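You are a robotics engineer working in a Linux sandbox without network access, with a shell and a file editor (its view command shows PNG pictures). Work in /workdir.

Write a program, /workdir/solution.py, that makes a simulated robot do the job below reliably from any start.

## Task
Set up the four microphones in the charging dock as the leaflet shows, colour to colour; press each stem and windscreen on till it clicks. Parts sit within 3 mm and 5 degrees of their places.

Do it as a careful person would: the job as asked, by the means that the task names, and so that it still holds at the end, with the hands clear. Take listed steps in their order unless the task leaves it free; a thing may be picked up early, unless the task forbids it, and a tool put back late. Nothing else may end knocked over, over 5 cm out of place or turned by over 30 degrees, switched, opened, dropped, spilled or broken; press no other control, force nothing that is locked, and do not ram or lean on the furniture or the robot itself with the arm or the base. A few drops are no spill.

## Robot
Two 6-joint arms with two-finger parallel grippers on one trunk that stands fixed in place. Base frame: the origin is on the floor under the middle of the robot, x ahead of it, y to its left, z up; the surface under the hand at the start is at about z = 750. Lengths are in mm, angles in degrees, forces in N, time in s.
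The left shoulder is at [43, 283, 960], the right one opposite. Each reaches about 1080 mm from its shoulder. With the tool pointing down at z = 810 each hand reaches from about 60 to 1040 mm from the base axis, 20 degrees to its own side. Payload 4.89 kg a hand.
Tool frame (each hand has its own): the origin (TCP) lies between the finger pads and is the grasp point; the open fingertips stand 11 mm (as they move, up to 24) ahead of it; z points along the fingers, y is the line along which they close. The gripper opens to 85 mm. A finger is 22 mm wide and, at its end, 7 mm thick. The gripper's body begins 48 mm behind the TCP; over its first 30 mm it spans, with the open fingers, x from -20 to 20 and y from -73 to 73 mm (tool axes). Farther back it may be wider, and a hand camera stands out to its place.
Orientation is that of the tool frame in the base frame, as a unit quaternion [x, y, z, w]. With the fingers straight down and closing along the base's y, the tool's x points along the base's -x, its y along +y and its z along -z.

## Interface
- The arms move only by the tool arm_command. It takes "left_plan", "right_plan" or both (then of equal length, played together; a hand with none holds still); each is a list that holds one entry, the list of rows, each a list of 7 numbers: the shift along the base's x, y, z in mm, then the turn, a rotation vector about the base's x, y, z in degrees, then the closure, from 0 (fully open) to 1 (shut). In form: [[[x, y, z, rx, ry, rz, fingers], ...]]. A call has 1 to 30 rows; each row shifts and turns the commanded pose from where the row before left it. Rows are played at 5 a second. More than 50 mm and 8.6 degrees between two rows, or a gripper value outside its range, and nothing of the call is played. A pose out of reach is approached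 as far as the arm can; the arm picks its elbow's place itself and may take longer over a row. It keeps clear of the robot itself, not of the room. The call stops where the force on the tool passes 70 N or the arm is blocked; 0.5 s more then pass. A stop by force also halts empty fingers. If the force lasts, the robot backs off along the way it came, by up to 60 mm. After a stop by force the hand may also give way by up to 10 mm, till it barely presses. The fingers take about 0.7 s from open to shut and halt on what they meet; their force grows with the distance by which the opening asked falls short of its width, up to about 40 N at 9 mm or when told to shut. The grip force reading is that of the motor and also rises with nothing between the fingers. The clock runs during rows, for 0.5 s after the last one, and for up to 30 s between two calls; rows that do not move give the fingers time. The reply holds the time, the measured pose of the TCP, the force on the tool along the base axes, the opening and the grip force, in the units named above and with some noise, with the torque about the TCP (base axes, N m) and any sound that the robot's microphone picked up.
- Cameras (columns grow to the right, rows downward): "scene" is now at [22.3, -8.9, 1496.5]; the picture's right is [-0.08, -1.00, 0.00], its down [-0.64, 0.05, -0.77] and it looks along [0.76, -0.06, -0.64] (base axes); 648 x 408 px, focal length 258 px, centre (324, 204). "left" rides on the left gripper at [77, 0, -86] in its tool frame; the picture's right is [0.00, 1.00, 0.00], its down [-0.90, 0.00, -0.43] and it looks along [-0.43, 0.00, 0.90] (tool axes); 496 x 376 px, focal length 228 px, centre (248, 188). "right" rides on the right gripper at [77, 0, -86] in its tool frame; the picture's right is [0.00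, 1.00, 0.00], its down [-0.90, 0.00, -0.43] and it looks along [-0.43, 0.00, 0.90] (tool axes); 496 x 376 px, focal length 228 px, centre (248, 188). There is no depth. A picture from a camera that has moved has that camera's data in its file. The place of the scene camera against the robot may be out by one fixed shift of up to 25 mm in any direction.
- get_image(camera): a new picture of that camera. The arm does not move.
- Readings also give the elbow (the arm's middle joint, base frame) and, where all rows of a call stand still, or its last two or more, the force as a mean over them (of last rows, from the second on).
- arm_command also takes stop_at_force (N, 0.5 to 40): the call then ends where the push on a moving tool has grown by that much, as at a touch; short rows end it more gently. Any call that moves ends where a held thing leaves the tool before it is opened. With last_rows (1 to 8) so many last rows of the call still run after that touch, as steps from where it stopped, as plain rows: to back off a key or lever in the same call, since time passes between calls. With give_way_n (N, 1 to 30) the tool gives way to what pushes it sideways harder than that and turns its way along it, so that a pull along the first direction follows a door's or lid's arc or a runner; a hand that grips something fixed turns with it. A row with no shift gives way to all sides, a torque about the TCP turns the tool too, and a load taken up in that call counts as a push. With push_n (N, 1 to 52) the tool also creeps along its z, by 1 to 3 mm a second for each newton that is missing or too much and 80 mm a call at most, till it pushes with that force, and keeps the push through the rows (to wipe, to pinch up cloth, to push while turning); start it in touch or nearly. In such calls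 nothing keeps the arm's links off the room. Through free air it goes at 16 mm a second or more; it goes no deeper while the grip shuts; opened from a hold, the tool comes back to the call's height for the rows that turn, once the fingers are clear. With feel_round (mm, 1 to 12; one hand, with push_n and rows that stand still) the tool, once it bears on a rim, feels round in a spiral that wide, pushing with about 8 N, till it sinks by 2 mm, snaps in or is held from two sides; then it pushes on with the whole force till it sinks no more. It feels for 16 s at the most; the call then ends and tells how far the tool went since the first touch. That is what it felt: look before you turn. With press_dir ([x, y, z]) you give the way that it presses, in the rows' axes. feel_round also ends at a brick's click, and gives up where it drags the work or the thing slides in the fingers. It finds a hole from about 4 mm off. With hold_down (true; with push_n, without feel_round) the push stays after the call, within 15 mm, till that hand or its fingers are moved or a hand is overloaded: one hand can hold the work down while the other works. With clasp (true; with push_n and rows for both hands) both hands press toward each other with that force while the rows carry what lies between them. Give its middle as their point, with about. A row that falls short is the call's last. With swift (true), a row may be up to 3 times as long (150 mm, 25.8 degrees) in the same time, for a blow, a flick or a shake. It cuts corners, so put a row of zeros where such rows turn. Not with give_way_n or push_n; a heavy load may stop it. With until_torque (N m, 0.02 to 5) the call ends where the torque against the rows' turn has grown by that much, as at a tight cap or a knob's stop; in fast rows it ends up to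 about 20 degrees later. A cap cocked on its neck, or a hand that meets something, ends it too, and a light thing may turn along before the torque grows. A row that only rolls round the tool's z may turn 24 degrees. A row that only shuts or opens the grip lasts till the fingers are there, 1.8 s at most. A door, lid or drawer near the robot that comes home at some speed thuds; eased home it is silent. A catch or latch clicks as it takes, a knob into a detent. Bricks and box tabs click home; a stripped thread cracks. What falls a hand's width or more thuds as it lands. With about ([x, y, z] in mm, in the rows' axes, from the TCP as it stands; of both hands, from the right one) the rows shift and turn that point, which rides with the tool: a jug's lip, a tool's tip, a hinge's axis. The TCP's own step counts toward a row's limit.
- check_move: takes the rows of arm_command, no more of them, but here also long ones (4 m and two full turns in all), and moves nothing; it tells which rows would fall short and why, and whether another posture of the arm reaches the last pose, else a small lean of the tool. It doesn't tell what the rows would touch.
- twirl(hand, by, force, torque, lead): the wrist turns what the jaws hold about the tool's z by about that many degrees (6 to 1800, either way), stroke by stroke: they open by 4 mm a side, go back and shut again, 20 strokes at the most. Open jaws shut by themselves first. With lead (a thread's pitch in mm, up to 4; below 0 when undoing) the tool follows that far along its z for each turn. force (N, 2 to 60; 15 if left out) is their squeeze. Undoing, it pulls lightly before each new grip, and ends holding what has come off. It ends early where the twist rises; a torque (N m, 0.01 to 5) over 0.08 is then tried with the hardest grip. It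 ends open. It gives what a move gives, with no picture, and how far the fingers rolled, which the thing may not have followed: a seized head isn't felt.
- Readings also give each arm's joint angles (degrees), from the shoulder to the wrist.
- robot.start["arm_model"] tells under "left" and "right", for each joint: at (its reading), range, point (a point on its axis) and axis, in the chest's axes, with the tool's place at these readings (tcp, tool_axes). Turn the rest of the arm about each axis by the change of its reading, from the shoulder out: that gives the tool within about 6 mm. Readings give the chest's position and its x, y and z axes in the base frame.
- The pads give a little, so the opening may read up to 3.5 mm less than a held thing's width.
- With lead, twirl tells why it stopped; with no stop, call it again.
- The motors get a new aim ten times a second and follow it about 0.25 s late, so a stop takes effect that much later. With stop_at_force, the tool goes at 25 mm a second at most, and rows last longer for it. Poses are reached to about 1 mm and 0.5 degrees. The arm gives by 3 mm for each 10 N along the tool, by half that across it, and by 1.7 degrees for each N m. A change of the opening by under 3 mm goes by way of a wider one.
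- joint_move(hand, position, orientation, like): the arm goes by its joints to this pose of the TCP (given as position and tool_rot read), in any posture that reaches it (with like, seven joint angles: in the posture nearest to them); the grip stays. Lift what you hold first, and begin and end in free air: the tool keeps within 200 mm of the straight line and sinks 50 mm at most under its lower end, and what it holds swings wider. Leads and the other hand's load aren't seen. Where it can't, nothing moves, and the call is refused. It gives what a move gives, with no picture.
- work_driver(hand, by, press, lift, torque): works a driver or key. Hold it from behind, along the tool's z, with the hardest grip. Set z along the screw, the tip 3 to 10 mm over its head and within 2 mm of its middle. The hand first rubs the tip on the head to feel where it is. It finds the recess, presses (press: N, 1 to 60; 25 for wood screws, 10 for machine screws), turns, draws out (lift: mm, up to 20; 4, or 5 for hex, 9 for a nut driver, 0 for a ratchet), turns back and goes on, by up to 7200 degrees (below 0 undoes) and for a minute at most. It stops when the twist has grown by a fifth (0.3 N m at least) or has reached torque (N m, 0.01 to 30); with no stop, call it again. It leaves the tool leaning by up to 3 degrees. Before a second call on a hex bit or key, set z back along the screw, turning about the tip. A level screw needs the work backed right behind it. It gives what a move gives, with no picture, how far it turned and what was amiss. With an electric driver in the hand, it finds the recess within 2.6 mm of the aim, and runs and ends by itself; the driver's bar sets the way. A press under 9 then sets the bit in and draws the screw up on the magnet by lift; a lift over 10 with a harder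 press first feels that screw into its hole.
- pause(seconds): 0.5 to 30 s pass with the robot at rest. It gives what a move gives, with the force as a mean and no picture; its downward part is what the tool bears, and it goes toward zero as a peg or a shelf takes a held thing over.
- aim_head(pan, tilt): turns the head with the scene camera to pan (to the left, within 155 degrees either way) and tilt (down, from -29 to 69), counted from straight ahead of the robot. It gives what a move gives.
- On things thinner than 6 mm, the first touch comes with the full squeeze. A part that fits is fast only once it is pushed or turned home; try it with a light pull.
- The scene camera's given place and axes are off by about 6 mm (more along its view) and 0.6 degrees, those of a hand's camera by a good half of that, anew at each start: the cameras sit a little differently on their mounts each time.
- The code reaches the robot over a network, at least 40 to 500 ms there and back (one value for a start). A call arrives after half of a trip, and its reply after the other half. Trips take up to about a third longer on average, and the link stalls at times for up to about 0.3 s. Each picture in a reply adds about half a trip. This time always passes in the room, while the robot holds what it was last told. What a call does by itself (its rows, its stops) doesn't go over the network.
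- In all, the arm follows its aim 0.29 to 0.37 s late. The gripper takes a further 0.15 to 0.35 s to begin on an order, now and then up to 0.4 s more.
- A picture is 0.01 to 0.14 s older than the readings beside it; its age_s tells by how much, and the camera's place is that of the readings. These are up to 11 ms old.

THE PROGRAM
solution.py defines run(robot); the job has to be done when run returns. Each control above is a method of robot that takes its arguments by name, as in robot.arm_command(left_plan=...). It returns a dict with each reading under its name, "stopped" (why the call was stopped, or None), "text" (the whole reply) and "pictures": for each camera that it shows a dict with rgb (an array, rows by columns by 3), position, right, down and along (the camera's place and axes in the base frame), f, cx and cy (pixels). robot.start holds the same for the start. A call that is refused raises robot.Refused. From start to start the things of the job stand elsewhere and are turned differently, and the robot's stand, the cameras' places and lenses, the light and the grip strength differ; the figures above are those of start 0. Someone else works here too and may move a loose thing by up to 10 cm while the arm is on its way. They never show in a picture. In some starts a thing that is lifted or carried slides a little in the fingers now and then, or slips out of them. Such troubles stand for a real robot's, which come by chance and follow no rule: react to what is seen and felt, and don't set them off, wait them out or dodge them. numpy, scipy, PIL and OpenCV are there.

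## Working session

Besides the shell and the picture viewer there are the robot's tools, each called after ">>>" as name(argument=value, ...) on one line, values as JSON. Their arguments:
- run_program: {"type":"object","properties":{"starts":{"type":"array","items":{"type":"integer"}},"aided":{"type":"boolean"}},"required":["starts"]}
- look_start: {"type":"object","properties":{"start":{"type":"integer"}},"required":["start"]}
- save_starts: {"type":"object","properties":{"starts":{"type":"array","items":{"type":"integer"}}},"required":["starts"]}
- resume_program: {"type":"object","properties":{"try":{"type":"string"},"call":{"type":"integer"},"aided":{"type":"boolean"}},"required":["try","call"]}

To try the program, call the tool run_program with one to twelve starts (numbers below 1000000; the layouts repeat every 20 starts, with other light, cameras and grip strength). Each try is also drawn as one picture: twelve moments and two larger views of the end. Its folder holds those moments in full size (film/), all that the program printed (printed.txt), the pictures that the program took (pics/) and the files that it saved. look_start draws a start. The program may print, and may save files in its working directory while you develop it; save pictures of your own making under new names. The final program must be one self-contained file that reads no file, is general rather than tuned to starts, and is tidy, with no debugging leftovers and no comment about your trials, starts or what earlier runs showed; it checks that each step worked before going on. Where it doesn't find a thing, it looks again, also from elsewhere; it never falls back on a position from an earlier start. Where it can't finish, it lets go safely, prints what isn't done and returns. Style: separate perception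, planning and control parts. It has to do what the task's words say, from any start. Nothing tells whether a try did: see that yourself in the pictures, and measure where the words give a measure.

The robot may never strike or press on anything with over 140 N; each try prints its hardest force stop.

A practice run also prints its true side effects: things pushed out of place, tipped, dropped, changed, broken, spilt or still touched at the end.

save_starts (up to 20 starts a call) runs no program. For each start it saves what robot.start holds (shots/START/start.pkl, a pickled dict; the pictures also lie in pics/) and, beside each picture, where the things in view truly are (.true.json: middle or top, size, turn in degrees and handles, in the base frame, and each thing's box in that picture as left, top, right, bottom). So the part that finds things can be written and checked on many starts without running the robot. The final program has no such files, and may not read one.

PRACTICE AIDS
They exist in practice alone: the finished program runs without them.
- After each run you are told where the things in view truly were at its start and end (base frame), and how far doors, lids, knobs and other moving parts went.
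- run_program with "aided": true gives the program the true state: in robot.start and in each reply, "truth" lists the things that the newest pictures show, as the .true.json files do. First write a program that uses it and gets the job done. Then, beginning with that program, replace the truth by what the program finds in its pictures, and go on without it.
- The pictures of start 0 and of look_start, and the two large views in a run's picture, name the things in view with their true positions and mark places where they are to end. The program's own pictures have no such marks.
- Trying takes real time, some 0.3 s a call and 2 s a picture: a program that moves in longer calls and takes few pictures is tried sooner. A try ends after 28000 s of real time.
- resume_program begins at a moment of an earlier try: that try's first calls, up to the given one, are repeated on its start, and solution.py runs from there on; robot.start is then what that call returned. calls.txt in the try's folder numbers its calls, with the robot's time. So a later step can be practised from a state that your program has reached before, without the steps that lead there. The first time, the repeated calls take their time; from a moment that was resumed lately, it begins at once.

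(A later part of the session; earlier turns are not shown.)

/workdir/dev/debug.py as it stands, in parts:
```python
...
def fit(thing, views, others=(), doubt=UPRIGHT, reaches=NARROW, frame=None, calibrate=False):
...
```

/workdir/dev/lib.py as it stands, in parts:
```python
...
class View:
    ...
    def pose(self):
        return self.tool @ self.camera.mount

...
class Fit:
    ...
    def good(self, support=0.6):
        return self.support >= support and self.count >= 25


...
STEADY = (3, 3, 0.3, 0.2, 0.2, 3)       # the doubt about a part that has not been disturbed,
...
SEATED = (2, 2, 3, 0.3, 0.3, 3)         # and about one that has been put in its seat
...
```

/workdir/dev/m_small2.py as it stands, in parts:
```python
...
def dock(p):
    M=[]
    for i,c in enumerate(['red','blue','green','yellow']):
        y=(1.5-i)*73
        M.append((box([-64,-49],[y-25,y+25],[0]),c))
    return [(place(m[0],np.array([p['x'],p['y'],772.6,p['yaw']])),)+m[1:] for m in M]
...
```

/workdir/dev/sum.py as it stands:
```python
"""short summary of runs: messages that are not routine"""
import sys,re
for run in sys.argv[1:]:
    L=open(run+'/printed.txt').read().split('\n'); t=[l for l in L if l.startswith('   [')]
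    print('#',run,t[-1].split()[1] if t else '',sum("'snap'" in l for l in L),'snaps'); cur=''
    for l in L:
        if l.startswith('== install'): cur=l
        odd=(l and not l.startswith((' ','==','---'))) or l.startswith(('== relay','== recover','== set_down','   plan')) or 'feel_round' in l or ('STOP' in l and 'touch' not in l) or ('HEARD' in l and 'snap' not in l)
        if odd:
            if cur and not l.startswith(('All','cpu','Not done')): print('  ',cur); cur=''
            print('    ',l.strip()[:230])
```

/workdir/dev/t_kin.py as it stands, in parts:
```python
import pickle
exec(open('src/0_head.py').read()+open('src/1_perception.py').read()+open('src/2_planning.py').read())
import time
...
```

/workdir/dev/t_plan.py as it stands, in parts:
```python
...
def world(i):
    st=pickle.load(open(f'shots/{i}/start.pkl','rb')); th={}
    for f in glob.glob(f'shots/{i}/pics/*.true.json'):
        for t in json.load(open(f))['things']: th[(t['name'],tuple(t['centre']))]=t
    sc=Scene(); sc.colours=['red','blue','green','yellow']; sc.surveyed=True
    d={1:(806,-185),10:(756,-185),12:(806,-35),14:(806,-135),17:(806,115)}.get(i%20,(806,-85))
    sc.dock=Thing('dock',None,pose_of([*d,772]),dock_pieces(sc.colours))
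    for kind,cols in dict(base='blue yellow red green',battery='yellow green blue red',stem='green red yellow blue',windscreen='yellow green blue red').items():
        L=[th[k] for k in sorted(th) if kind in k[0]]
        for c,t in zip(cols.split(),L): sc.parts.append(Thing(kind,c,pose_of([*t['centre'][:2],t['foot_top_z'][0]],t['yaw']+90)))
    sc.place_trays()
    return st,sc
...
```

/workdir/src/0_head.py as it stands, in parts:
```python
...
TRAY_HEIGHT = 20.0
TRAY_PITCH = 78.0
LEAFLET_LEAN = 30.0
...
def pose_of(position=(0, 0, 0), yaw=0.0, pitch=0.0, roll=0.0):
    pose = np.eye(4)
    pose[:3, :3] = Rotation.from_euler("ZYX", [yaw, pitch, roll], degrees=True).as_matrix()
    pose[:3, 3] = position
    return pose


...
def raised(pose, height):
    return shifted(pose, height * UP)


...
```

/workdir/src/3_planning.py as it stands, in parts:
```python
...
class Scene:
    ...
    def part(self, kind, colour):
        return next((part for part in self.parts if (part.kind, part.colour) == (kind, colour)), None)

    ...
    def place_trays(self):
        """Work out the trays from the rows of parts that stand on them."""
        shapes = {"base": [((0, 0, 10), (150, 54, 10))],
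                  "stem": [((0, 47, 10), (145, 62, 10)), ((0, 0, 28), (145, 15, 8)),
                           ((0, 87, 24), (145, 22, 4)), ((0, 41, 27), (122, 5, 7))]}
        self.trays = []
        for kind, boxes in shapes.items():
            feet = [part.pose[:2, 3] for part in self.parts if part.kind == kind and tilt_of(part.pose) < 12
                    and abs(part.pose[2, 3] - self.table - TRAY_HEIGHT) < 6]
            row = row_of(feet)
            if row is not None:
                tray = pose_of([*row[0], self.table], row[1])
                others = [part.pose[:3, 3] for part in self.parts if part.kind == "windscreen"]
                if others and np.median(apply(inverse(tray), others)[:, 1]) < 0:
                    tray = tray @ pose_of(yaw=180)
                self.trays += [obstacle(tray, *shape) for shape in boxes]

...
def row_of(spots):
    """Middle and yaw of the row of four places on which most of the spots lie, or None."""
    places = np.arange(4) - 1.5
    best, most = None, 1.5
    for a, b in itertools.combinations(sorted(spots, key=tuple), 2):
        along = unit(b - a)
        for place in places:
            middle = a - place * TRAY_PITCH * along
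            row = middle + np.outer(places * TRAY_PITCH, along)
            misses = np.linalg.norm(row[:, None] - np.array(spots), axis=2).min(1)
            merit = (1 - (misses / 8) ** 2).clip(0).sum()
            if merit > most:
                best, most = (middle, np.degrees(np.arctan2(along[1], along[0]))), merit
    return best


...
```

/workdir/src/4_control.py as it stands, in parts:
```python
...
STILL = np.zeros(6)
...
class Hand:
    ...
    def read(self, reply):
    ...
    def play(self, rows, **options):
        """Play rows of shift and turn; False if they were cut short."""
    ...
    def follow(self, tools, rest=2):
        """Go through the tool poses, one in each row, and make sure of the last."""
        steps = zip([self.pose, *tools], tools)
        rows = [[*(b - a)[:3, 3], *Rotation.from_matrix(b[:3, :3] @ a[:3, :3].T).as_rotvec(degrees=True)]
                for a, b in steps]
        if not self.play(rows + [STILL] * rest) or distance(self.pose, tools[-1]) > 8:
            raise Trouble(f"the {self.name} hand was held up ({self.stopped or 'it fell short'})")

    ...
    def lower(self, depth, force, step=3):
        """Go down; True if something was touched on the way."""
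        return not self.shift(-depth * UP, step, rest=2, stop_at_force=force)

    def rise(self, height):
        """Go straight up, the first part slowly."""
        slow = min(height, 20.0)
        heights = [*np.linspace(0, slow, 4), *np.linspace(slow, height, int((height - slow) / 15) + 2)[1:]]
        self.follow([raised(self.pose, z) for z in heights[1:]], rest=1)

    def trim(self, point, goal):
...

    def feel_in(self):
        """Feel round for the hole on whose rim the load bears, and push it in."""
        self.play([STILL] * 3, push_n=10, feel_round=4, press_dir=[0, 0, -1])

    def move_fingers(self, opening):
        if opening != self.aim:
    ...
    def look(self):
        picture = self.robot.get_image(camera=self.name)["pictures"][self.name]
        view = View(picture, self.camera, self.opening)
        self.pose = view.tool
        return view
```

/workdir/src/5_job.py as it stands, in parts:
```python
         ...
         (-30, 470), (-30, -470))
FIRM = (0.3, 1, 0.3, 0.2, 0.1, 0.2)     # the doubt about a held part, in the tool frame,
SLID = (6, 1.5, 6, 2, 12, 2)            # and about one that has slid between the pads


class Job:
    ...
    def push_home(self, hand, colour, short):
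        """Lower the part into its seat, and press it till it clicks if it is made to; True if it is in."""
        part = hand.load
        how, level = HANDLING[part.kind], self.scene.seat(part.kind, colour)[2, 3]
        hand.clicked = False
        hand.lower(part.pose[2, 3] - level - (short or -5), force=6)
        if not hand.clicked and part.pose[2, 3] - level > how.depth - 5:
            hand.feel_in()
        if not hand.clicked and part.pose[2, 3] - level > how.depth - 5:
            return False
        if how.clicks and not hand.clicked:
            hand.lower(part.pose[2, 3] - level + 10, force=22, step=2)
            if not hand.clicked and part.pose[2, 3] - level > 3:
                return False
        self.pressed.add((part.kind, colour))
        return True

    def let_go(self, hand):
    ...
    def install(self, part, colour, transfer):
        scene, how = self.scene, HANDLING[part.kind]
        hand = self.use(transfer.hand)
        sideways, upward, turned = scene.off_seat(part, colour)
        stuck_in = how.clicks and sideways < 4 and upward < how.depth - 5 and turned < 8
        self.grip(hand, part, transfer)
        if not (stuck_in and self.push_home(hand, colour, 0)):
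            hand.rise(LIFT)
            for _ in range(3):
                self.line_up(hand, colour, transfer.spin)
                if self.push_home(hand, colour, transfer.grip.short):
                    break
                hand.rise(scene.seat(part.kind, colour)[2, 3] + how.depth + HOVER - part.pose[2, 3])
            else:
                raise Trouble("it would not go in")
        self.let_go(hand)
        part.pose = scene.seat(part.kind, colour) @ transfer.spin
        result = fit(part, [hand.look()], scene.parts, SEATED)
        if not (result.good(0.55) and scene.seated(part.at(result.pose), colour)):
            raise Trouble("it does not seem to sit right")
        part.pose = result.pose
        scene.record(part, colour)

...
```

```bash
cd /workdir && cat > /tmp/ed.py <<'E'
import re
def sub(path,a,b,n=1):
    s=open(path).read(); assert s.count(a)>=1,(path,a); assert n!=1 or s.count(a)==1,(path,a,s.count(a)); open(path,'w').write(s.replace(a,b))
E
cp /tmp/ed.py dev/ed.py; cat > /tmp/a.py <<'E'
import sys; sys.path.insert(0,'dev')
from ed import sub
P='src/3_planning.py'; C='src/4_control.py'; J='src/5_job.py'
sub(P,'''        shapes = {"base": [((0, 0, 10), (150, 54, 10))],
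                  "stem": [((0, 47, 10), (145, 62, 10)), ((0, 0, 28), (145, 15, 8)),
                           ((0, 87, 24), (145, 22, 4)), ((0, 41, 27), (122, 5, 7))]}
''','''        pegs = [((x, 41, 27), (5, 5, 7)) for x in TRAY_PLACES]
        shapes = {"base": [((0, 0, 10), (150, 54, 10))],
                  "stem": [((0, 47, 10), (145, 62, 10)), ((0, 0, 28), (145, 17, 8)),
                           ((0, 87, 24), (145, 22, 4)), *pegs]}
''')
sub(P,'''    places = np.arange(4) - 1.5
    best, most = None, 1.5''','''    best, most = None, 1.5''')
sub(P,'''        for place in places:
            middle = a - place * TRAY_PITCH * along
            row = middle + np.outer(places * TRAY_PITCH, along)''','''        for place in TRAY_PLACES:
            middle = a - place * along
            row = middle + np.outer(TRAY_PLACES, along)''')
sub('src/0_head.py','TRAY_PITCH = 78.0','TRAY_PLACES = (-117.0, -39.0, 39.0, 117.0)')
sub(C,'''        slow = min(height, 20.0)
        heights = [*np.linspace(0, slow, 4), *np.linspace(slow, height, int((height - slow) / 15) + 2)[1:]]
        self.follow([raised(self.pose, z) for z in heights[1:]], rest=1)
''','''        heights = np.cumsum([7, 7, 7] + [15] * int(height / 15)).clip(0, height)
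        self.follow([raised(self.pose, z) for z in np.unique(heights)], rest=1)
''')
sub(C,'''    def feel_in(self):
        """Feel round for the hole on whose rim the load bears, and push it in."""
        self.play([STILL] * 3, push_n=10, feel_round=4, press_dir=[0, 0, -1])

''','')
sub(J,'FIRM = (0.3, 1, 0.3, 0.2, 0.1, 0.2)','FIRM = (0.3, 1, 0.3, 0.5, 0.5, 0.3)')
sub(J,'''        hand.lower(part.pose[2, 3] - level - (short or -5), force=6)
        if not hand.clicked and part.pose[2, 3] - level > how.depth - 5:
            hand.feel_in()
        if not hand.clicked and part.pose[2, 3] - level > how.depth - 5:
            return False
        if how.clicks and not hand.clicked:
            hand.lower(part.pose[2, 3] - level + 10, force=22, step=2)
            if not hand.clicked and part.pose[2, 3] - level > 3:
                return False
        self.pressed.add((part.kind, colour))
        return True
''','''        for force in PUSHES:
            hand.lower(part.pose[2, 3] - level - (short or -2 - 0.4 * force), force, step=3 if force < 10 else 2)
            gap = part.pose[2, 3] - level - short
            if hand.clicked or (gap < 3.5 and (not how.clicks or force == PUSHES[-1])):
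                self.pressed.add((part.kind, colour))
                return True
            if force > PUSHES[0] and gap + short > how.depth - 5:
                break       # it bears on the rim
        return False
''')
sub(J,'''SLID = (6, 1.5, 6, 2, 12, 2)            # and about one that has slid between the pads
''','''SLID = (6, 1.5, 6, 2, 12, 2)            # and about one that has slid between the pads
PUSHES = (6, 13, 22)                    # the forces with which a part is pushed home, in turn
''')
sub(J,'''        result = fit(part, [hand.look()], scene.parts, SEATED)
        if not (result.good(0.55)''','''        result = fit(part, [hand.look()], scene.parts, STEADY)
        if not (result.good(0.55)''')
sub('dev/t_plan.py',"    sc.place_trays()","    sc.place_trays(); sc.leaflet=sc.dock.pose@pose_of((172,0,-22))@pose_of(pitch=LEAFLET_LEAN)")
sub('dev/sum.py',"'feel_round' in l","\"force': 13\" in l or \"force': 22\" in l")
E
python3 /tmp/a.py && ./build.sh && (python3 dev/t_plan.py 0 1 2 3 4 5 6 7 8 9 > /tmp/p1.txt & python3 dev/t_plan.py 10 11 12 13 14 15 16 17 18 19 > /tmp/p2.txt; wait); cat /tmp/p1.txt /tmp/p2.txt | grep -E 'NONE|RELAY|NOAPP|^[0-9]| t ' | tr '\n' ' '; echo; grep -h wind /tmp/p1.txt /tmp/p2.txt | cut -c1-200
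```

```text
0 8    t 13.4 1 8    t 14.7 2 8    t 17.9 3 8    t 13.7 4 8    t 14.8 5 8    t 14.0 6 8    t 13.9 7 8    t 15.4 8 8    t 18.6 9 8    t 13.9 10 8    t 13.8 11 8    t 13.1 12 8    t 14.3 13 8    t 17.0 14 8    t 13.3 15 8    t 13.7 16 8    t 16.8 17 8    t 15.8 18 8    t 13.4 19 8    t 13.2 
   wind y:r-0 h19w28 -69>0 m5.7 r15c12 a18 | g:r-0 h19w28 -69>0 m5.3 r14c12 a18 | b:l5 h19w28 -69>-15 m5.0 r13c12 a18 | r:l-0 h19w28 -69>0 m5.7 r13c12 a19
   wind y:r-0 h19w28 68>0 m5.7 r15c12 a19 | g:r-0 h19w28 68>0 m5.7 r14c12 a17 | b:r-5 h19w28 -112>0 m4.7 r19c12 a18 | r:l20 h19w28 -82>0 m3.6 r15c12 a16
   wind y:r-0 h19w28 72>0 m5.7 r15c12 a19 | g:r-0 h19w28 72>0 m5.7 r14c12 a19 | b:l5 h19w28 -78>-15 m4.9 r13c12 a18 | r:l-0 h19w28 72>0 m5.7 r14c12 a18
   wind y:r-0 h19w28 -74>0 m5.7 r15c12 a18 | g:r5 h19w28 76>0 m4.8 r14c12 a18 | b:l5 h19w28 -74>-15 m5.0 r13c12 a18 | r:l10 h19w28 -74>0 m4.7 r14c12 a18
   wind y:r-0 h19w28 71>0 m5.7 r15c12 a19 | g:r5 h19w28 71>0 m5.2 r14c12 a18 | b:l5 h19w28 -79>-15 m4.9 r13c12 a18 | r:l-0 h19w28 71>0 m5.5 r13c12 a19
   wind y:r-0 h19w28 74>0 m5.7 r15c12 a19 | g:r10 h19w28 74>0 m4.8 r14c12 a18 | b:l5 h19w28 -76>-15 m4.9 r13c12 a18 | r:l10 h19w28 -76>0 m4.4 r14c12 a16
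   wind y:r-0 h19w28 -68>0 m5.7 r14c12 a18 | g:r5 h19w28 82>0 m4.7 r15c12 a18 | b:l5 h19w28 -68>-15 m5.0 r13c12 a18 | r:l5 h19w28 -68>0 m4.9 r13c12 a18
   wind y:r-0 h19w28 -70>0 m5.7 r14c12 a18 | g:r5 h19w28 80>0 m5.1 r15c12 a18 | b:l5 h19w28 -70>-15 m5.0 r13c12 a18 | r:l5 h19w28 -70>0 m5.1 r13c12 a18
   wind y:r-0 h19w28 72>0 m5.7 r15c12 a19 | g:r-0 h19w28 72>0 m5.6 r14c12 a19 | b:l5 h19w28 -78>-15 m4.9 r13c12 a18 | r:l-0 h19w28 72>0 m5.5 r14c12 a18
   wind y:r-0 h19w28 -73>0 m5.7 r15c12 a18 | g:r5 h19w28 77>0 m5.1 r14c12 a18 | b:l5 h19w28 -73>-15 m5.0 r13c12 a18 | r:l5 h19w28 -73>0 m5.0 r14c12 a18
   wind y:r-0 h19w28 -73>0 m5.7 r15c12 a19 | g:r-0 h19w28 -73>0 m5.7 r14c12 a19 | b:r-0 h19w28 -73>0 m5.7 r14c12 a19 | r:l-0 h19w28 -73>0 m5.5 r14c12 a19
   wind y:r-0 h19w28 71>0 m5.7 r15c12 a19 | g:r5 h19w28 71>0 m5.0 r14c12 a18 | b:l5 h19w28 -79>-15 m4.9 r13c12 a18 | r:l10 h19w28 -79>0 m4.5 r14c12 a18
   wind y:r-0 h19w28 -72>0 m5.6 r15c12 a18 | g:l10 h19w28 -72>0 m4.8 r14c12 a18 | b:l-0 h19w28 -72>0 m5.5 r14c12 a19 | r:l5 h19w28 -72>0 m5.2 r14c12 a18
   wind y:r-0 h19w28 74>0 m5.7 r15c12 a19 | g:r-0 h19w28 74>0 m5.6 r14c12 a19 | b:l5 h19w28 -76>-15 m4.9 r13c12 a18 | r:l-0 h19w28 74>0 m5.7 r14c12 a18
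   wind y:r-0 h19w28 -73>0 m5.7 r15c12 a19 | g:r-0 h19w28 -73>0 m5.7 r14c12 a18 | b:l10 h19w28 -73>-30 m4.4 r12c12 a18 | r:l5 h19w28 -73>0 m5.1 r14c12 a18
   wind y:r-0 h19w28 73>0 m5.7 r15c12 a19 | g:r5 h19w28 73>0 m5.2 r14c12 a18 | b:l5 h19w28 -77>-15 m4.9 r13c12 a18 | r:l5 h19w28 -77>0 m4.8 r14c12 a18
   wind y:r-0 h19w28 -73>0 m5.7 r14c12 a18 | g:r5 h19w28 77>0 m4.6 r14c12 a16 | b:l5 h19w28 -73>-15 m5.0 r13c12 a18 | r:l15 h19w28 -73>0 m4.4 r14c12 a17
   wind y:l-0 h19w28 -75>0 m5.6 r15c12 a19 | g:l-0 h19w28 -75>0 m5.7 r14c12 a19 | b:l-0 h19w28 -75>0 m5.7 r14c12 a19 | r:l-0 h19w28 -75>0 m5.7 r14c12 a19
   wind y:r-0 h19w28 71>0 m5.7 r15c12 a19 | g:r5 h19w28 71>0 m5.2 r14c12 a18 | b:l5 h19w28 -79>-15 m4.9 r13c12 a18 | r:l5 h19w28 -79>0 m4.8 r14c12 a18
   wind y:r-0 h19w28 -75>0 m5.7 r15c12 a19 | g:r5 h19w28 75>0 m4.9 r14c12 a18 | b:l5 h19w28 -75>-15 m5.0 r13c12 a18 | r:l10 h19w28 -75>0 m4.8 r14c12 a18
```

>>> run_program(starts=[3,5,8,9,11,12], aided=true)

```text
start 3: the program ran to its end; ended at 682 s after 314 calls; force stops 0; side effects: none; picture: runs/010_start3/film.png
truly, at the start (base frame, mm): microphone base middle [846.0, -308.0, 787.0], turned -1.0 degrees; battery pack middle [703.0, 195.0, 790.0], turned -89.0 degrees; microphone base middle [690.0, -305.0, 787.0], turned -1.0 degrees; battery pack middle [781.0, 195.0, 790.0], turned -89.0 degrees; microphone base middle [924.0, -310.0, 787.0], turned -1.0 degrees; battery pack middle [859.0, 196.0, 790.0], turned -89.0 degrees; microphone base middle [768.0, -307.0, 787.0], turned -1.0 degrees; battery pack middle [937.0, 197.0, 790.0], turned -89.0 degrees; gooseneck stem middle [782.0, 108.0, 860.0], turned -89.0 degrees; foam windscreen middle [938.0, 151.0, 790.0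], turned -89.0 degrees; gooseneck stem middle [938.0, 110.0, 860.0], turned -89.0 degrees; foam windscreen middle [860.0, 150.0, 790.0], turned -89.0 degrees; gooseneck stem middle [704.0, 108.0, 860.0], turned -89.0 degrees; foam windscreen middle [782.0, 149.0, 790.0], turned -89.0 degrees; gooseneck stem middle [860.0, 109.0, 860.0], turned -89.0 degrees; foam windscreen middle [704.0, 149.0, 790.0], turned -89.0 degrees
truly, at the end (base frame, mm): microphone base middle [806.0, 24.0, 779.0], turned -90.0 degrees; battery pack middle [837.0, -196.0, 790.0], turned -90.0 degrees; microphone base middle [807.0, -49.0, 779.0], turned -90.0 degrees; battery pack middle [836.0, -122.0, 790.0], turned -90.0 degrees; microphone base middle [807.0, -122.0, 779.0], turned -91.0 degrees; battery pack middle [837.0, -49.0, 790.0], turned -90.0 degrees; microphone base middle [807.0, -196.0, 779.0], turned -90.0 degrees; battery pack middle [836.0, 24.0, 790.0], turned -90.0 degrees; gooseneck stem middle [803.0, 24.0, 871.0], turned -92.0 degrees; foam windscreen middle [803.0, 24.0, 953.0], turned -10.0 degrees; gooseneck stem middle [804.0, -49.0, 871.0], turned -77.0 degrees; foam windscreen middle [804.0, -49.0, 953.0], turned -25.0 degrees; gooseneck stem middle [804.0, -122.0, 871.0], turned -96.0 degrees; foam windscreen middle [804.0, -122.0, 953.0], turned -166.0 degrees; gooseneck stem middle [804.0, -196.0, 871.0], turned -105.0 degrees; foam windscreen middle [804.0, -196.0, 953.0], turned -165.0 degrees
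------------------------------------------------------------------------------------------------------------------------------------------------------------------------------------------------------------------------------------------------------------------------------------------------------------------------------------------------------------------------------------------------------------------------------------------------------------------------------------------------------------------------------------------------------------------------------------------------------------------------------------------------------------------------------------------------------------------------------------------------------------------------------------------------------------------------------------------------------------------------------------------------------------------------------------------------------------------------------------------------------------------------------------------------------------------------------------------------------------------------------------------------------------------------------------------------------------------------------------------------------------------------------------------------------------------------------------------------------------------------------------------------------------------------------------------------------------------------------------------------------------------------------------------------------------------------------------------------------------------------------------------------------------------------------------------------------------------------------------------------------------------------------------------------------------------------------------------------------------------------------------------------------------------------------------------------------------------------------------------------------------------------------------------------------------------------------------------------------------------------------------------------------------------------------------------------------------------------------------------------------------------------------------------------------------------------------------------------------------------------------------------------------------------------------------------------------------------------------------------------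---------------------------------------------------------------------------------------------------

start 5: the program ran to its end; ended at 775 s after 368 calls; force stops 0; side effects: none; picture: runs/010_start5/film.png
truly, at the start (base frame, mm): microphone base middle [845.0, -327.0, 787.0], turned 4.0 degrees; battery pack middle [706.0, 197.0, 790.0], turned -91.0 degrees; microphone base middle [690.0, -338.0, 787.0], turned 4.0 degrees; battery pack middle [784.0, 196.0, 790.0], turned -91.0 degrees; microphone base middle [923.0, -321.0, 787.0], turned 4.0 degrees; battery pack middle [862.0, 195.0, 790.0], turned -91.0 degrees; microphone base middle [767.0, -332.0, 787.0], turned 4.0 degrees; battery pack middle [940.0, 194.0, 790.0], turned -91.0 degrees; gooseneck stem middle [783.0, 109.0, 860.0], turned -91.0 degrees; foam windscreen middle [940.0, 148.0, 790.0], turned -91.0 degrees; gooseneck stem middle [939.0, 107.0, 860.0], turned -91.0 degrees; foam windscreen middle [862.0, 149.0, 790.0], turned -91.0 degrees; gooseneck stem middle [705.0, 110.0, 860.0], turned -91.0 degrees; foam windscreen middle [784.0, 150.0, 790.0], turned -91.0 degrees; gooseneck stem middle [861.0, 108.0, 860.0], turned -91.0 degrees; foam windscreen middle [706.0, 151.0, 790.0], turned -91.0 degrees
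truly, at the end (base frame, mm): microphone base middle [806.0, 24.0, 779.0], turned -90.0 degrees; battery pack middle [836.0, -196.0, 790.0], turned -91.0 degrees; microphone base middle [806.0, -49.0, 779.0], turned -90.0 degrees; battery pack middle [836.0, -122.0, 790.0], turned -91.0 degrees; microphone base middle [806.0, -121.0, 779.0], turned -90.0 degrees; battery pack middle [836.0, -49.0, 790.0], turned -90.0 degrees; microphone base middle [806.0, -195.0, 779.0], turned -90.0 degrees; battery pack middle [836.0, 24.0, 790.0], turned -90.0 degrees; gooseneck stem middle [803.0, 24.0, 871.0], turned -93.0 degrees; foam windscreen middle [803.0, 24.0, 953.0], turned -23.0 degrees; gooseneck stem middle [803.0, -49.0, 871.0], turned -81.0 degrees; foam windscreen middle [803.0, -49.0, 953.0], turned -27.0 degrees; gooseneck stem middle [803.0, -121.0, 871.0], turned -94.0 degrees; foam windscreen middle [803.0, -121.0, 953.0], turned -158.0 degrees; gooseneck stem middle [803.0, -195.0, 871.0], turned -102.0 degrees; foam windscreen middle [803.0, -195.0, 953.0], turned -19.0 degrees
---------------------------------------------------------------------------------------------------------------------------------------------------------------------------------------------------------------------------------------------------------------------------------------------------------------------------------------------------------------------------------------------------------------------------------------------------------------------------------------------------------------------------------------------------------------------------------------------------------------------------------------------------------------------------------------------------------------------------------------------------------------------------------------------------------------------------------------------------------------------------------------------------------------------------------------------------------------------------------------------------------------------------------------------------------------------------------------------------------------------------------------------------------------------------------------------------------------------------------------------------------------------------------------------------------------------------------------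------------------------------------------------------------------------------------------------------------------------------------------------------------------------------------------------------------------------------------------------------------------------------------------------------------------------------------------------------------------------------------------------------------------------------------------------------------------------------------------------------------------------------------------------------------------------------------------------------------------------------------------------------------------------------------------------------------------------------------------------------------------------------------------------------------------------------------------------------------------------------------------------------------------------------------------------------------------------------------------------------------------------------------------------------------------------------------------------------------------------------------------------------------------------------------------------------------------------------------------------------------

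start 8: the program ran to its end; ended at 787 s after 372 calls; force stops 0; side effects: none; picture: runs/010_start8/film.png
truly, at the start (base frame, mm): microphone base middle [841.0, -309.0, 787.0], turned 0.0 degrees; battery pack middle [676.0, 194.0, 790.0], turned -93.0 degrees; microphone base middle [685.0, -308.0, 787.0], turned 0.0 degrees; battery pack middle [754.0, 190.0, 790.0], turned -93.0 degrees; microphone base middle [919.0, -309.0, 787.0], turned 0.0 degrees; battery pack middle [832.0, 186.0, 790.0], turned -93.0 degrees; microphone base middle [763.0, -308.0, 787.0], turned 0.0 degrees; battery pack middle [910.0, 182.0, 790.0], turned -93.0 degrees; gooseneck stem middle [750.0, 103.0, 860.0], turned -93.0 degrees; foam windscreen middle [908.0, 136.0, 790.0], turned -93.0 degrees; gooseneck stem middle [905.0, 95.0, 860.0], turned -93.0 degrees; foam windscreen middle [830.0, 140.0, 790.0], turned -93.0 degrees; gooseneck stem middle [672.0, 108.0, 860.0], turned -93.0 degrees; foam windscreen middle [752.0, 144.0, 790.0], turned -93.0 degrees; gooseneck stem middle [827.0, 99.0, 860.0], turned -93.0 degrees; foam windscreen middle [674.0, 149.0, 790.0], turned -93.0 degrees
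truly, at the end (base frame, mm): microphone base middle [807.0, 25.0, 779.0], turned -90.0 degrees; battery pack middle [835.0, -196.0, 790.0], turned -91.0 degrees; microphone base middle [807.0, -48.0, 779.0], turned -90.0 degrees; battery pack middle [836.0, -122.0, 790.0], turned -91.0 degrees; microphone base middle [807.0, -121.0, 779.0], turned -91.0 degrees; battery pack middle [837.0, -48.0, 790.0], turned -91.0 degrees; microphone base middle [805.0, -195.0, 779.0], turned -90.0 degrees; battery pack middle [836.0, 26.0, 790.0], turned 90.0 degrees; gooseneck stem middle [804.0, 25.0, 871.0], turned -94.0 degrees; foam windscreen middle [804.0, 25.0, 953.0], turned -158.0 degrees; gooseneck stem middle [804.0, -48.0, 871.0], turned -73.0 degrees; foam windscreen middle [804.0, -48.0, 953.0], turned -36.0 degrees; gooseneck stem middle [804.0, -121.0, 871.0], turned -104.0 degrees; foam windscreen middle [804.0, -121.0, 953.0], turned -165.0 degrees; gooseneck stem middle [802.0, -195.0, 871.0], turned -128.0 degrees; foam windscreen middle [802.0, -195.0, 953.0], turned -22.0 degrees
--------------------------------------------------------------------------------------------------------------------------------------------------------------------------------------------------------------------------------------------------------------------------------------------------------------------------------------------------------------------------------------------------------------------------------------------------------------------------------------------------------------------------------------------------------------------------------------------------------------------------------------------------------------------------------------------------------------------------------------------------------------------------------------------------------------------------------------------------------------------------------------------------------------------------------------------------------------------------------------------------------------------------------------------------------------------------------------------------------------------------------------------------------------------------------------------------------------------------------------------------------------------------------------------------------------------------------------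-------------------------------------------------------------------------------------------------------------------------------------------------------------------------------------------------------------------------------------------------------------------------------------------------------------------------------------------------------------------------------------------------------------------------------------------------------------------------------------------------------------------------------------------------------------------------------------------------------------------------------------------------------------------------------------------------------------------------------------------------------------------------------------------------------------------------------------------------------------------------------------------------------------------------------------------------------------------------------------------------------------------------------------------------------------------------------------------------------------------------------------------------------------------------------------------------------------------------------------------------------------

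start 9: the program ran to its end; ended at 786 s after 382 calls; force stops 0; side effects: none; picture: runs/010_start9/film.png
truly, at the start (base frame, mm): microphone base middle [860.0, -323.0, 787.0], turned 0.0 degrees; battery pack middle [693.0, 191.0, 790.0], turned -88.0 degrees; microphone base middle [704.0, -324.0, 787.0], turned 0.0 degrees; battery pack middle [771.0, 194.0, 790.0], turned -88.0 degrees; microphone base middle [938.0, -322.0, 787.0], turned 0.0 degrees; battery pack middle [849.0, 197.0, 790.0], turned -88.0 degrees; microphone base middle [782.0, -323.0, 787.0], turned 0.0 degrees; battery pack middle [927.0, 200.0, 790.0], turned -88.0 degrees; gooseneck stem middle [774.0, 107.0, 860.0], turned -88.0 degrees; foam windscreen middle [929.0, 154.0, 790.0], turned -88.0 degrees; gooseneck stem middle [930.0, 113.0, 860.0], turned -88.0 degrees; foam windscreen middle [851.0, 151.0, 790.0], turned -88.0 degrees; gooseneck stem middle [696.0, 104.0, 860.0], turned -88.0 degrees; foam windscreen middle [773.0, 148.0, 790.0], turned -88.0 degrees; gooseneck stem middle [852.0, 110.0, 860.0], turned -88.0 degrees; foam windscreen middle [695.0, 145.0, 790.0], turned -88.0 degrees
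truly, at the end (base frame, mm): microphone base middle [807.0, 25.0, 779.0], turned -90.0 degrees; battery pack middle [836.0, -195.0, 790.0], turned -90.0 degrees; microphone base middle [807.0, -49.0, 779.0], turned -90.0 degrees; battery pack middle [837.0, -121.0, 790.0], turned -90.0 degrees; microphone base middle [807.0, -121.0, 779.0], turned -90.0 degrees; battery pack middle [837.0, -50.0, 790.0], turned -90.0 degrees; microphone base middle [806.0, -195.0, 779.0], turned -90.0 degrees; battery pack middle [837.0, 25.0, 790.0], turned -90.0 degrees; gooseneck stem middle [804.0, 25.0, 871.0], turned -92.0 degrees; foam windscreen middle [804.0, 25.0, 953.0], turned -9.0 degrees; gooseneck stem middle [804.0, -49.0, 871.0], turned -88.0 degrees; foam windscreen middle [804.0, -49.0, 953.0], turned -31.0 degrees; gooseneck stem middle [804.0, -121.0, 871.0], turned -83.0 degrees; foam windscreen middle [804.0, -121.0, 953.0], turned -156.0 degrees; gooseneck stem middle [803.0, -195.0, 871.0], turned -115.0 degrees; foam windscreen middle [803.0, -195.0, 953.0], turned -16.0 degrees
----------------------------------------------------------------------------------------------------------------------------------------------------------------------------------------------------------------------------------------------------------------------------------------------------------------------------------------------------------------------------------------------------------------------------------------------------------------------------------------------------------------------------------------------------------------------------------------------------------------------------------------------------------------------------------------------------------------------------------------------------------------------------------------------------------------------------------------------------------------------------------------------------------------------------------------------------------------------------------------------------------------------------------------------------------------------------------------------------------------------------------------------------------------------------------------------------------------------------------------------------------------------------------------------------------------------------------------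-----------------------------------------------------------------------------------------------------------------------------------------------------------------------------------------------------------------------------------------------------------------------------------------------------------------------------------------------------------------------------------------------------------------------------------------------------------------------------------------------------------------------------------------------------------------------------------------------------------------------------------------------------------------------------------------------------------------------------------------------------------------------------------------------------------------------------------------------------------------------------------------------------------------------------------------------------------------------------------------------------------------------------------------------------------------------------------------------------------------------------------------------------------------------------------------------------------------------------------------------------------

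start 11: the program ran to its end; ended at 904 s after 436 calls; force stops 0; side effects: none; picture: runs/010_start11/film.png
truly, at the start (base frame, mm): microphone base middle [850.0, -322.0, 787.0], turned 3.0 degrees; battery pack middle [704.0, 203.0, 790.0], turned -94.0 degrees; microphone base middle [694.0, -330.0, 787.0], turned 3.0 degrees; battery pack middle [782.0, 197.0, 790.0], turned -94.0 degrees; microphone base middle [928.0, -317.0, 787.0], turned 3.0 degrees; battery pack middle [859.0, 191.0, 790.0], turned -94.0 degrees; microphone base middle [772.0, -326.0, 787.0], turned 3.0 degrees; battery pack middle [937.0, 185.0, 790.0], turned -94.0 degrees; gooseneck stem middle [775.0, 110.0, 860.0], turned -94.0 degrees; foam windscreen middle [934.0, 139.0, 790.0], turned -94.0 degrees; gooseneck stem middle [930.0, 98.0, 860.0], turned -94.0 degrees; foam windscreen middle [856.0, 145.0, 790.0], turned -94.0 degrees; gooseneck stem middle [697.0, 116.0, 860.0], turned -94.0 degrees; foam windscreen middle [778.0, 151.0, 790.0], turned -94.0 degrees; gooseneck stem middle [853.0, 104.0, 860.0], turned -94.0 degrees; foam windscreen middle [700.0, 157.0, 790.0], turned -94.0 degrees
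truly, at the end (base frame, mm): microphone base middle [807.0, 24.0, 779.0], turned -90.0 degrees; battery pack middle [837.0, -196.0, 790.0], turned -90.0 degrees; microphone base middle [807.0, -49.0, 779.0], turned -90.0 degrees; battery pack middle [836.0, -122.0, 790.0], turned -91.0 degrees; microphone base middle [807.0, -122.0, 779.0], turned -90.0 degrees; battery pack middle [836.0, -49.0, 790.0], turned -90.0 degrees; microphone base middle [807.0, -195.0, 779.0], turned -90.0 degrees; battery pack middle [837.0, 25.0, 790.0], turned -90.0 degrees; gooseneck stem middle [804.0, 24.0, 871.0], turned 78.0 degrees; foam windscreen middle [804.0, 24.0, 953.0], turned -15.0 degrees; gooseneck stem middle [804.0, -49.0, 871.0], turned -67.0 degrees; foam windscreen middle [804.0, -49.0, 953.0], turned -27.0 degrees; gooseneck stem middle [804.0, -121.0, 871.0], turned -95.0 degrees; foam windscreen middle [804.0, -121.0, 953.0], turned -167.0 degrees; gooseneck stem middle [804.0, -195.0, 871.0], turned -116.0 degrees; foam windscreen middle [804.0, -195.0, 953.0], turned -162.0 degrees
truly, parts that move: right cable flap turns from 0 (shut) to 105 (open) degrees: -0 at the start, -0 to -0 on the way, -0 at the end
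------------------------------------------------------------------------------------------------------------------------------------------------------------------------------------------------------------------------------------------------------------------------------------------------------------------------------------------------------------------------------------------------------------------------------------------------------------------------------------------------------------------------------------------------------------------------------------------------------------------------------------------------------------------------------------------------------------------------------------------------------------------------------------------------------------------------------------------------------------------------------------------------------------------------------------------------------------------------------------------------------------------------------------------------------------------------------------------------------------------------------------------------------------------------------------------------------------------------------------------------------------------------------------------------------------------------------------------------------------------------------------------------------------------------------------------------------------------------------------------------------------------------------------------------------------------------------------------------------------------------------------------------------------------------------------------------------------------------------------------------------------------------------------------------------------------------------------------------------------------------------------------------------------------------------------------------------------------------------------------------------------------------------------------------------------------------------------------------------------------------------------------------------------------------------------------------------------------------------------------------------------------------------------------------------------------------------------------------------------------------------------------------------------------------------------------------------------------------------------------------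---------------------------------------------------------------------------------------------------

start 12: the program ran to its end; ended at 721 s after 349 calls; force stops 0; side effects: none; picture: runs/010_start12/film.png
truly, at the start (base frame, mm): microphone base middle [832.0, -277.0, 787.0], turned 4.0 degrees; battery pack middle [699.0, 243.0, 790.0], turned -87.0 degrees; microphone base middle [677.0, -287.0, 787.0], turned 4.0 degrees; battery pack middle [777.0, 247.0, 790.0], turned -87.0 degrees; microphone base middle [910.0, -272.0, 787.0], turned 4.0 degrees; battery pack middle [855.0, 252.0, 790.0], turned -87.0 degrees; microphone base middle [754.0, -282.0, 787.0], turned 4.0 degrees; battery pack middle [933.0, 256.0, 790.0], turned -87.0 degrees; gooseneck stem middle [782.0, 161.0, 860.0], turned -87.0 degrees; foam windscreen middle [935.0, 210.0, 790.0], turned -87.0 degrees; gooseneck stem middle [938.0, 169.0, 860.0], turned -87.0 degrees; foam windscreen middle [858.0, 206.0, 790.0], turned -87.0 degrees; gooseneck stem middle [704.0, 157.0, 860.0], turned -87.0 degrees; foam windscreen middle [780.0, 202.0, 790.0], turned -87.0 degrees; gooseneck stem middle [860.0, 165.0, 860.0], turned -87.0 degrees; foam windscreen middle [702.0, 198.0, 790.0], turned -87.0 degrees
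truly, at the end (base frame, mm): microphone base middle [806.0, 75.0, 779.0], turned -90.0 degrees; battery pack middle [835.0, -146.0, 790.0], turned -90.0 degrees; microphone base middle [807.0, 1.0, 779.0], turned -90.0 degrees; battery pack middle [837.0, -70.0, 790.0], turned -90.0 degrees; microphone base middle [807.0, -71.0, 779.0], turned -90.0 degrees; battery pack middle [837.0, 0.0, 790.0], turned -90.0 degrees; microphone base middle [806.0, -145.0, 779.0], turned -90.0 degrees; battery pack middle [836.0, 74.0, 790.0], turned -90.0 degrees; gooseneck stem middle [803.0, 75.0, 871.0], turned -94.0 degrees; foam windscreen middle [803.0, 75.0, 953.0], turned -13.0 degrees; gooseneck stem middle [804.0, 1.0, 871.0], turned -94.0 degrees; foam windscreen middle [804.0, 1.0, 953.0], turned -16.0 degrees; gooseneck stem middle [804.0, -71.0, 871.0], turned -91.0 degrees; foam windscreen middle [804.0, -71.0, 953.0], turned -162.0 degrees; gooseneck stem middle [803.0, -145.0, 871.0], turned -109.0 degrees; foam windscreen middle [803.0, -145.0, 953.0], turned -9.0 degrees
----------------------------------------------------------------------------------------------------------------------------------------------------------------------------------------------------------------------------------------------------------------------------------------------------------------------------------------------------------------------------------------------------------------------------------------------------------------------------------------------------------------------------------------------------------------------------------------------------------------------------------------------------------------------------------------------------------------------------------------------------------------------------------------------------------------------------------------------------------------------------------------------------------------------------------------------------------------------------------------------------------------------------------------------------------------------------------------------------------------------------------------------------------------------------------------------------------------------------------------------------------------------------------------------------------------------------------------------------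-----------------------------------------------------------------------------------------------------------------------------------------------------------------------------------------------------------------------------------------------------------------------------------------------------------------------------------------------------------------------------------------------------------------------------------------------------------------------------------------------------------------------------------------------------------------------------------------------------------------------------------------------------------------------------------------------------------------------------------------------------------------------------------------------------------------------------------------------------------------------------------------------------------------------------------------------------------------------------------------------------------------------------------------------------------------------------------------------------------------------------------------------------------------------------------------------------------------------------------------------
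```

```bash
cd /workdir; cp solution.py dev/sol_010.py; python3 dev/sum.py runs/010_* | cut -c1-200
```

```text
# runs/010_start11 t904.2 8 snaps
   == install green base green right h25 w50 lean 0 short 0.0 m5.6
     [67] t169.5 r 18r d[-121.9  196.1  -36. ]  at [888.3, -217.1, 972.3] F [0.3, -0.2, -0.6] w 0.2 23.2 STOP stopped in row 7 (right hand): the held thing left the tool
     green base: it slipped out of the fingers
     == recover green base
   == install battery yellow right h34 w36 lean 0 short 0.0 m4.9
     [138] t316.9 r 18r d[  0.    0.  -31.7] {'stop_at_force': 13} at [835.6, -195.2, 822.7] F [-1.2, 0.0, 1.9] w 36.1 31.6 STOP stopped in row 18 (right hand): touch
   == install red stem red left h165 w11.2 lean 0 short 0.0 m6.0
     red stem: the left hand was held up (it fell short)
     == recover red stem
     == set_down left [774. 109. 773.]
   == install blue windscreen blue left h19 w28 lean -5 short 0.0 m5.0
     blue windscreen: there is no clear way for the left hand
     == recover blue windscreen
     == set_down left [856. 145. 771.]
   == install blue windscreen blue left h19 w28 lean -5 short 0.0 m5.0
     blue windscreen: there is no clear way for the left hand
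     == recover blue windscreen
     == set_down left [856. 147. 772.]
     All four microphones are set up.
     cpu 66.9
# runs/010_start12 t720.6 8 snaps
   == install green base green right h25 w50 lean 0 short 0.0 m5.6
     [73] t183.1 r 10r d[  0.   0. -15.] {'stop_at_force': 13} at [806.9, -70.9, 799.4] F [-1.1, 0.1, 0.9] w 49.8 23.9 STOP stopped in row 9 (right hand): touch
     All four microphones are set up.
     cpu 50.6
# runs/010_start3 t681.5 8 snaps
     All four microphones are set up.
     cpu 48.6
# runs/010_start5 t774.9 8 snaps
   == install blue stem blue left h165 w11.2 lean -15 short 0.0 m4.4
     [231] t506.2 l 11r d[  0.    0.  -17.4] {'stop_at_force': 13} at [794.6, -49.0, 972.8] F [1.0, -0.4, 0.4] w 11.5 37.2 STOP stopped in row 7 (left hand): touch
     [241] t519.4 l 13r d[  0.    0.  -20.8] {'stop_at_force': 13} at [797.3, -49.9, 972.8] F [-0.3, -0.4, 1.2] w 11.5 36.7 STOP stopped in row 7 (left hand): touch
     [249] t530.7 l 13r d[  0.    0.  -20.6] {'stop_at_force': 13} at [796.5, -49.2, 972.8] F [-0.9, -0.2, 1.7] w 11.5 36.5 STOP stopped in row 7 (left hand): touch
     blue stem: it would not go in
     == recover blue stem
     == set_down left [939. 108. 773.]
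     All four microphones are set up.
     cpu 53.8
# runs/010_start8 t787.1 8 snaps
   == install battery yellow right h34 w36 lean 0 short 0.0 m5.2
     [117] t278.2 r 18r d[  0.    0.  -31.1] {'stop_at_force': 13} at [836.3, -194.2, 843.9] F [0.0, 1.3, -0.1] w 35.9 21.2 STOP stopped in row 7 (right hand): touch
     [125] t289.3 r 17r d[  0.   0. -30.] {'stop_at_force': 13} at [834.4, -194.6, 843.7] F [-0.4, -0.5, 0.5] w 35.9 20.3 STOP stopped in row 6 (right hand): touch
   == install battery green right h34 w36 lean -10 short 0.0 m4.0
     [149] t336.5 r 18r d[  0.    0.  -31.9] {'stop_at_force': 13} at [831.9, -122.1, 848.1] F [-0.9, 0.4, 0.6] w 36.5 21.8 STOP stopped in row 6 (right hand): touch
   == install green stem green right h165 w11.2 lean 0 short 0.0 m6.0
     [226] t492.4 r 7r d[ 0.  0. 52.]  at [670.1, 108.8, 1004.1] F [0.0, 0.0, -0.2] w 0.0 15.4 STOP stopped in row 7 (right hand): the held thing left the tool
     green stem: it slipped out of the fingers
     == recover green stem
     All four microphones are set up.
     cpu 57.2
# runs/010_start9 t785.9 8 snaps
   == install yellow base yellow right h25 w50 lean 0 short 0.0 m5.6
     [49] t132.2 r 18r d[ 24.2 128.8 -35.4]  at [793.3, -259.1, 1035.9] F [-1.0, 0.6, 0.3] w 0.0 20.6 STOP stopped in row 10 (right hand): the held thing left the tool
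     yellow base: it slipped out of the fingers
     == recover yellow base
   == install yellow base yellow right h25 w50 lean 0 short 0.0 m4.9
     yellow base: the fingers did not get down to it
     == recover yellow base
   == install yellow base yellow right h25 w50 lean 0 short 0.0 m4.6
     yellow base: the fingers did not get down to it
     == recover yellow base
   == install red base red right h25 w50 lean 0 short 0.0 m5.5
     [145] t319.0 r 10r d[  0.    0.  -15.1] {'stop_at_force': 13} at [806.8, 24.8, 800.0] F [-0.2, 0.2, 0.6] w 49.9 39.3 STOP stopped in row 10 (right hand): touch
   == install battery green right h34 w36 lean -15 short 2.2 m3.9
     [201] t428.5 r 13r d[  0.    0.  -21.7] {'stop_at_force': 13} at [832.1, -121.6, 823.7] F [-3.0, 0.1, 0.6] w 36.1 39.7
     All four microphones are set up.
     cpu 61.0
```

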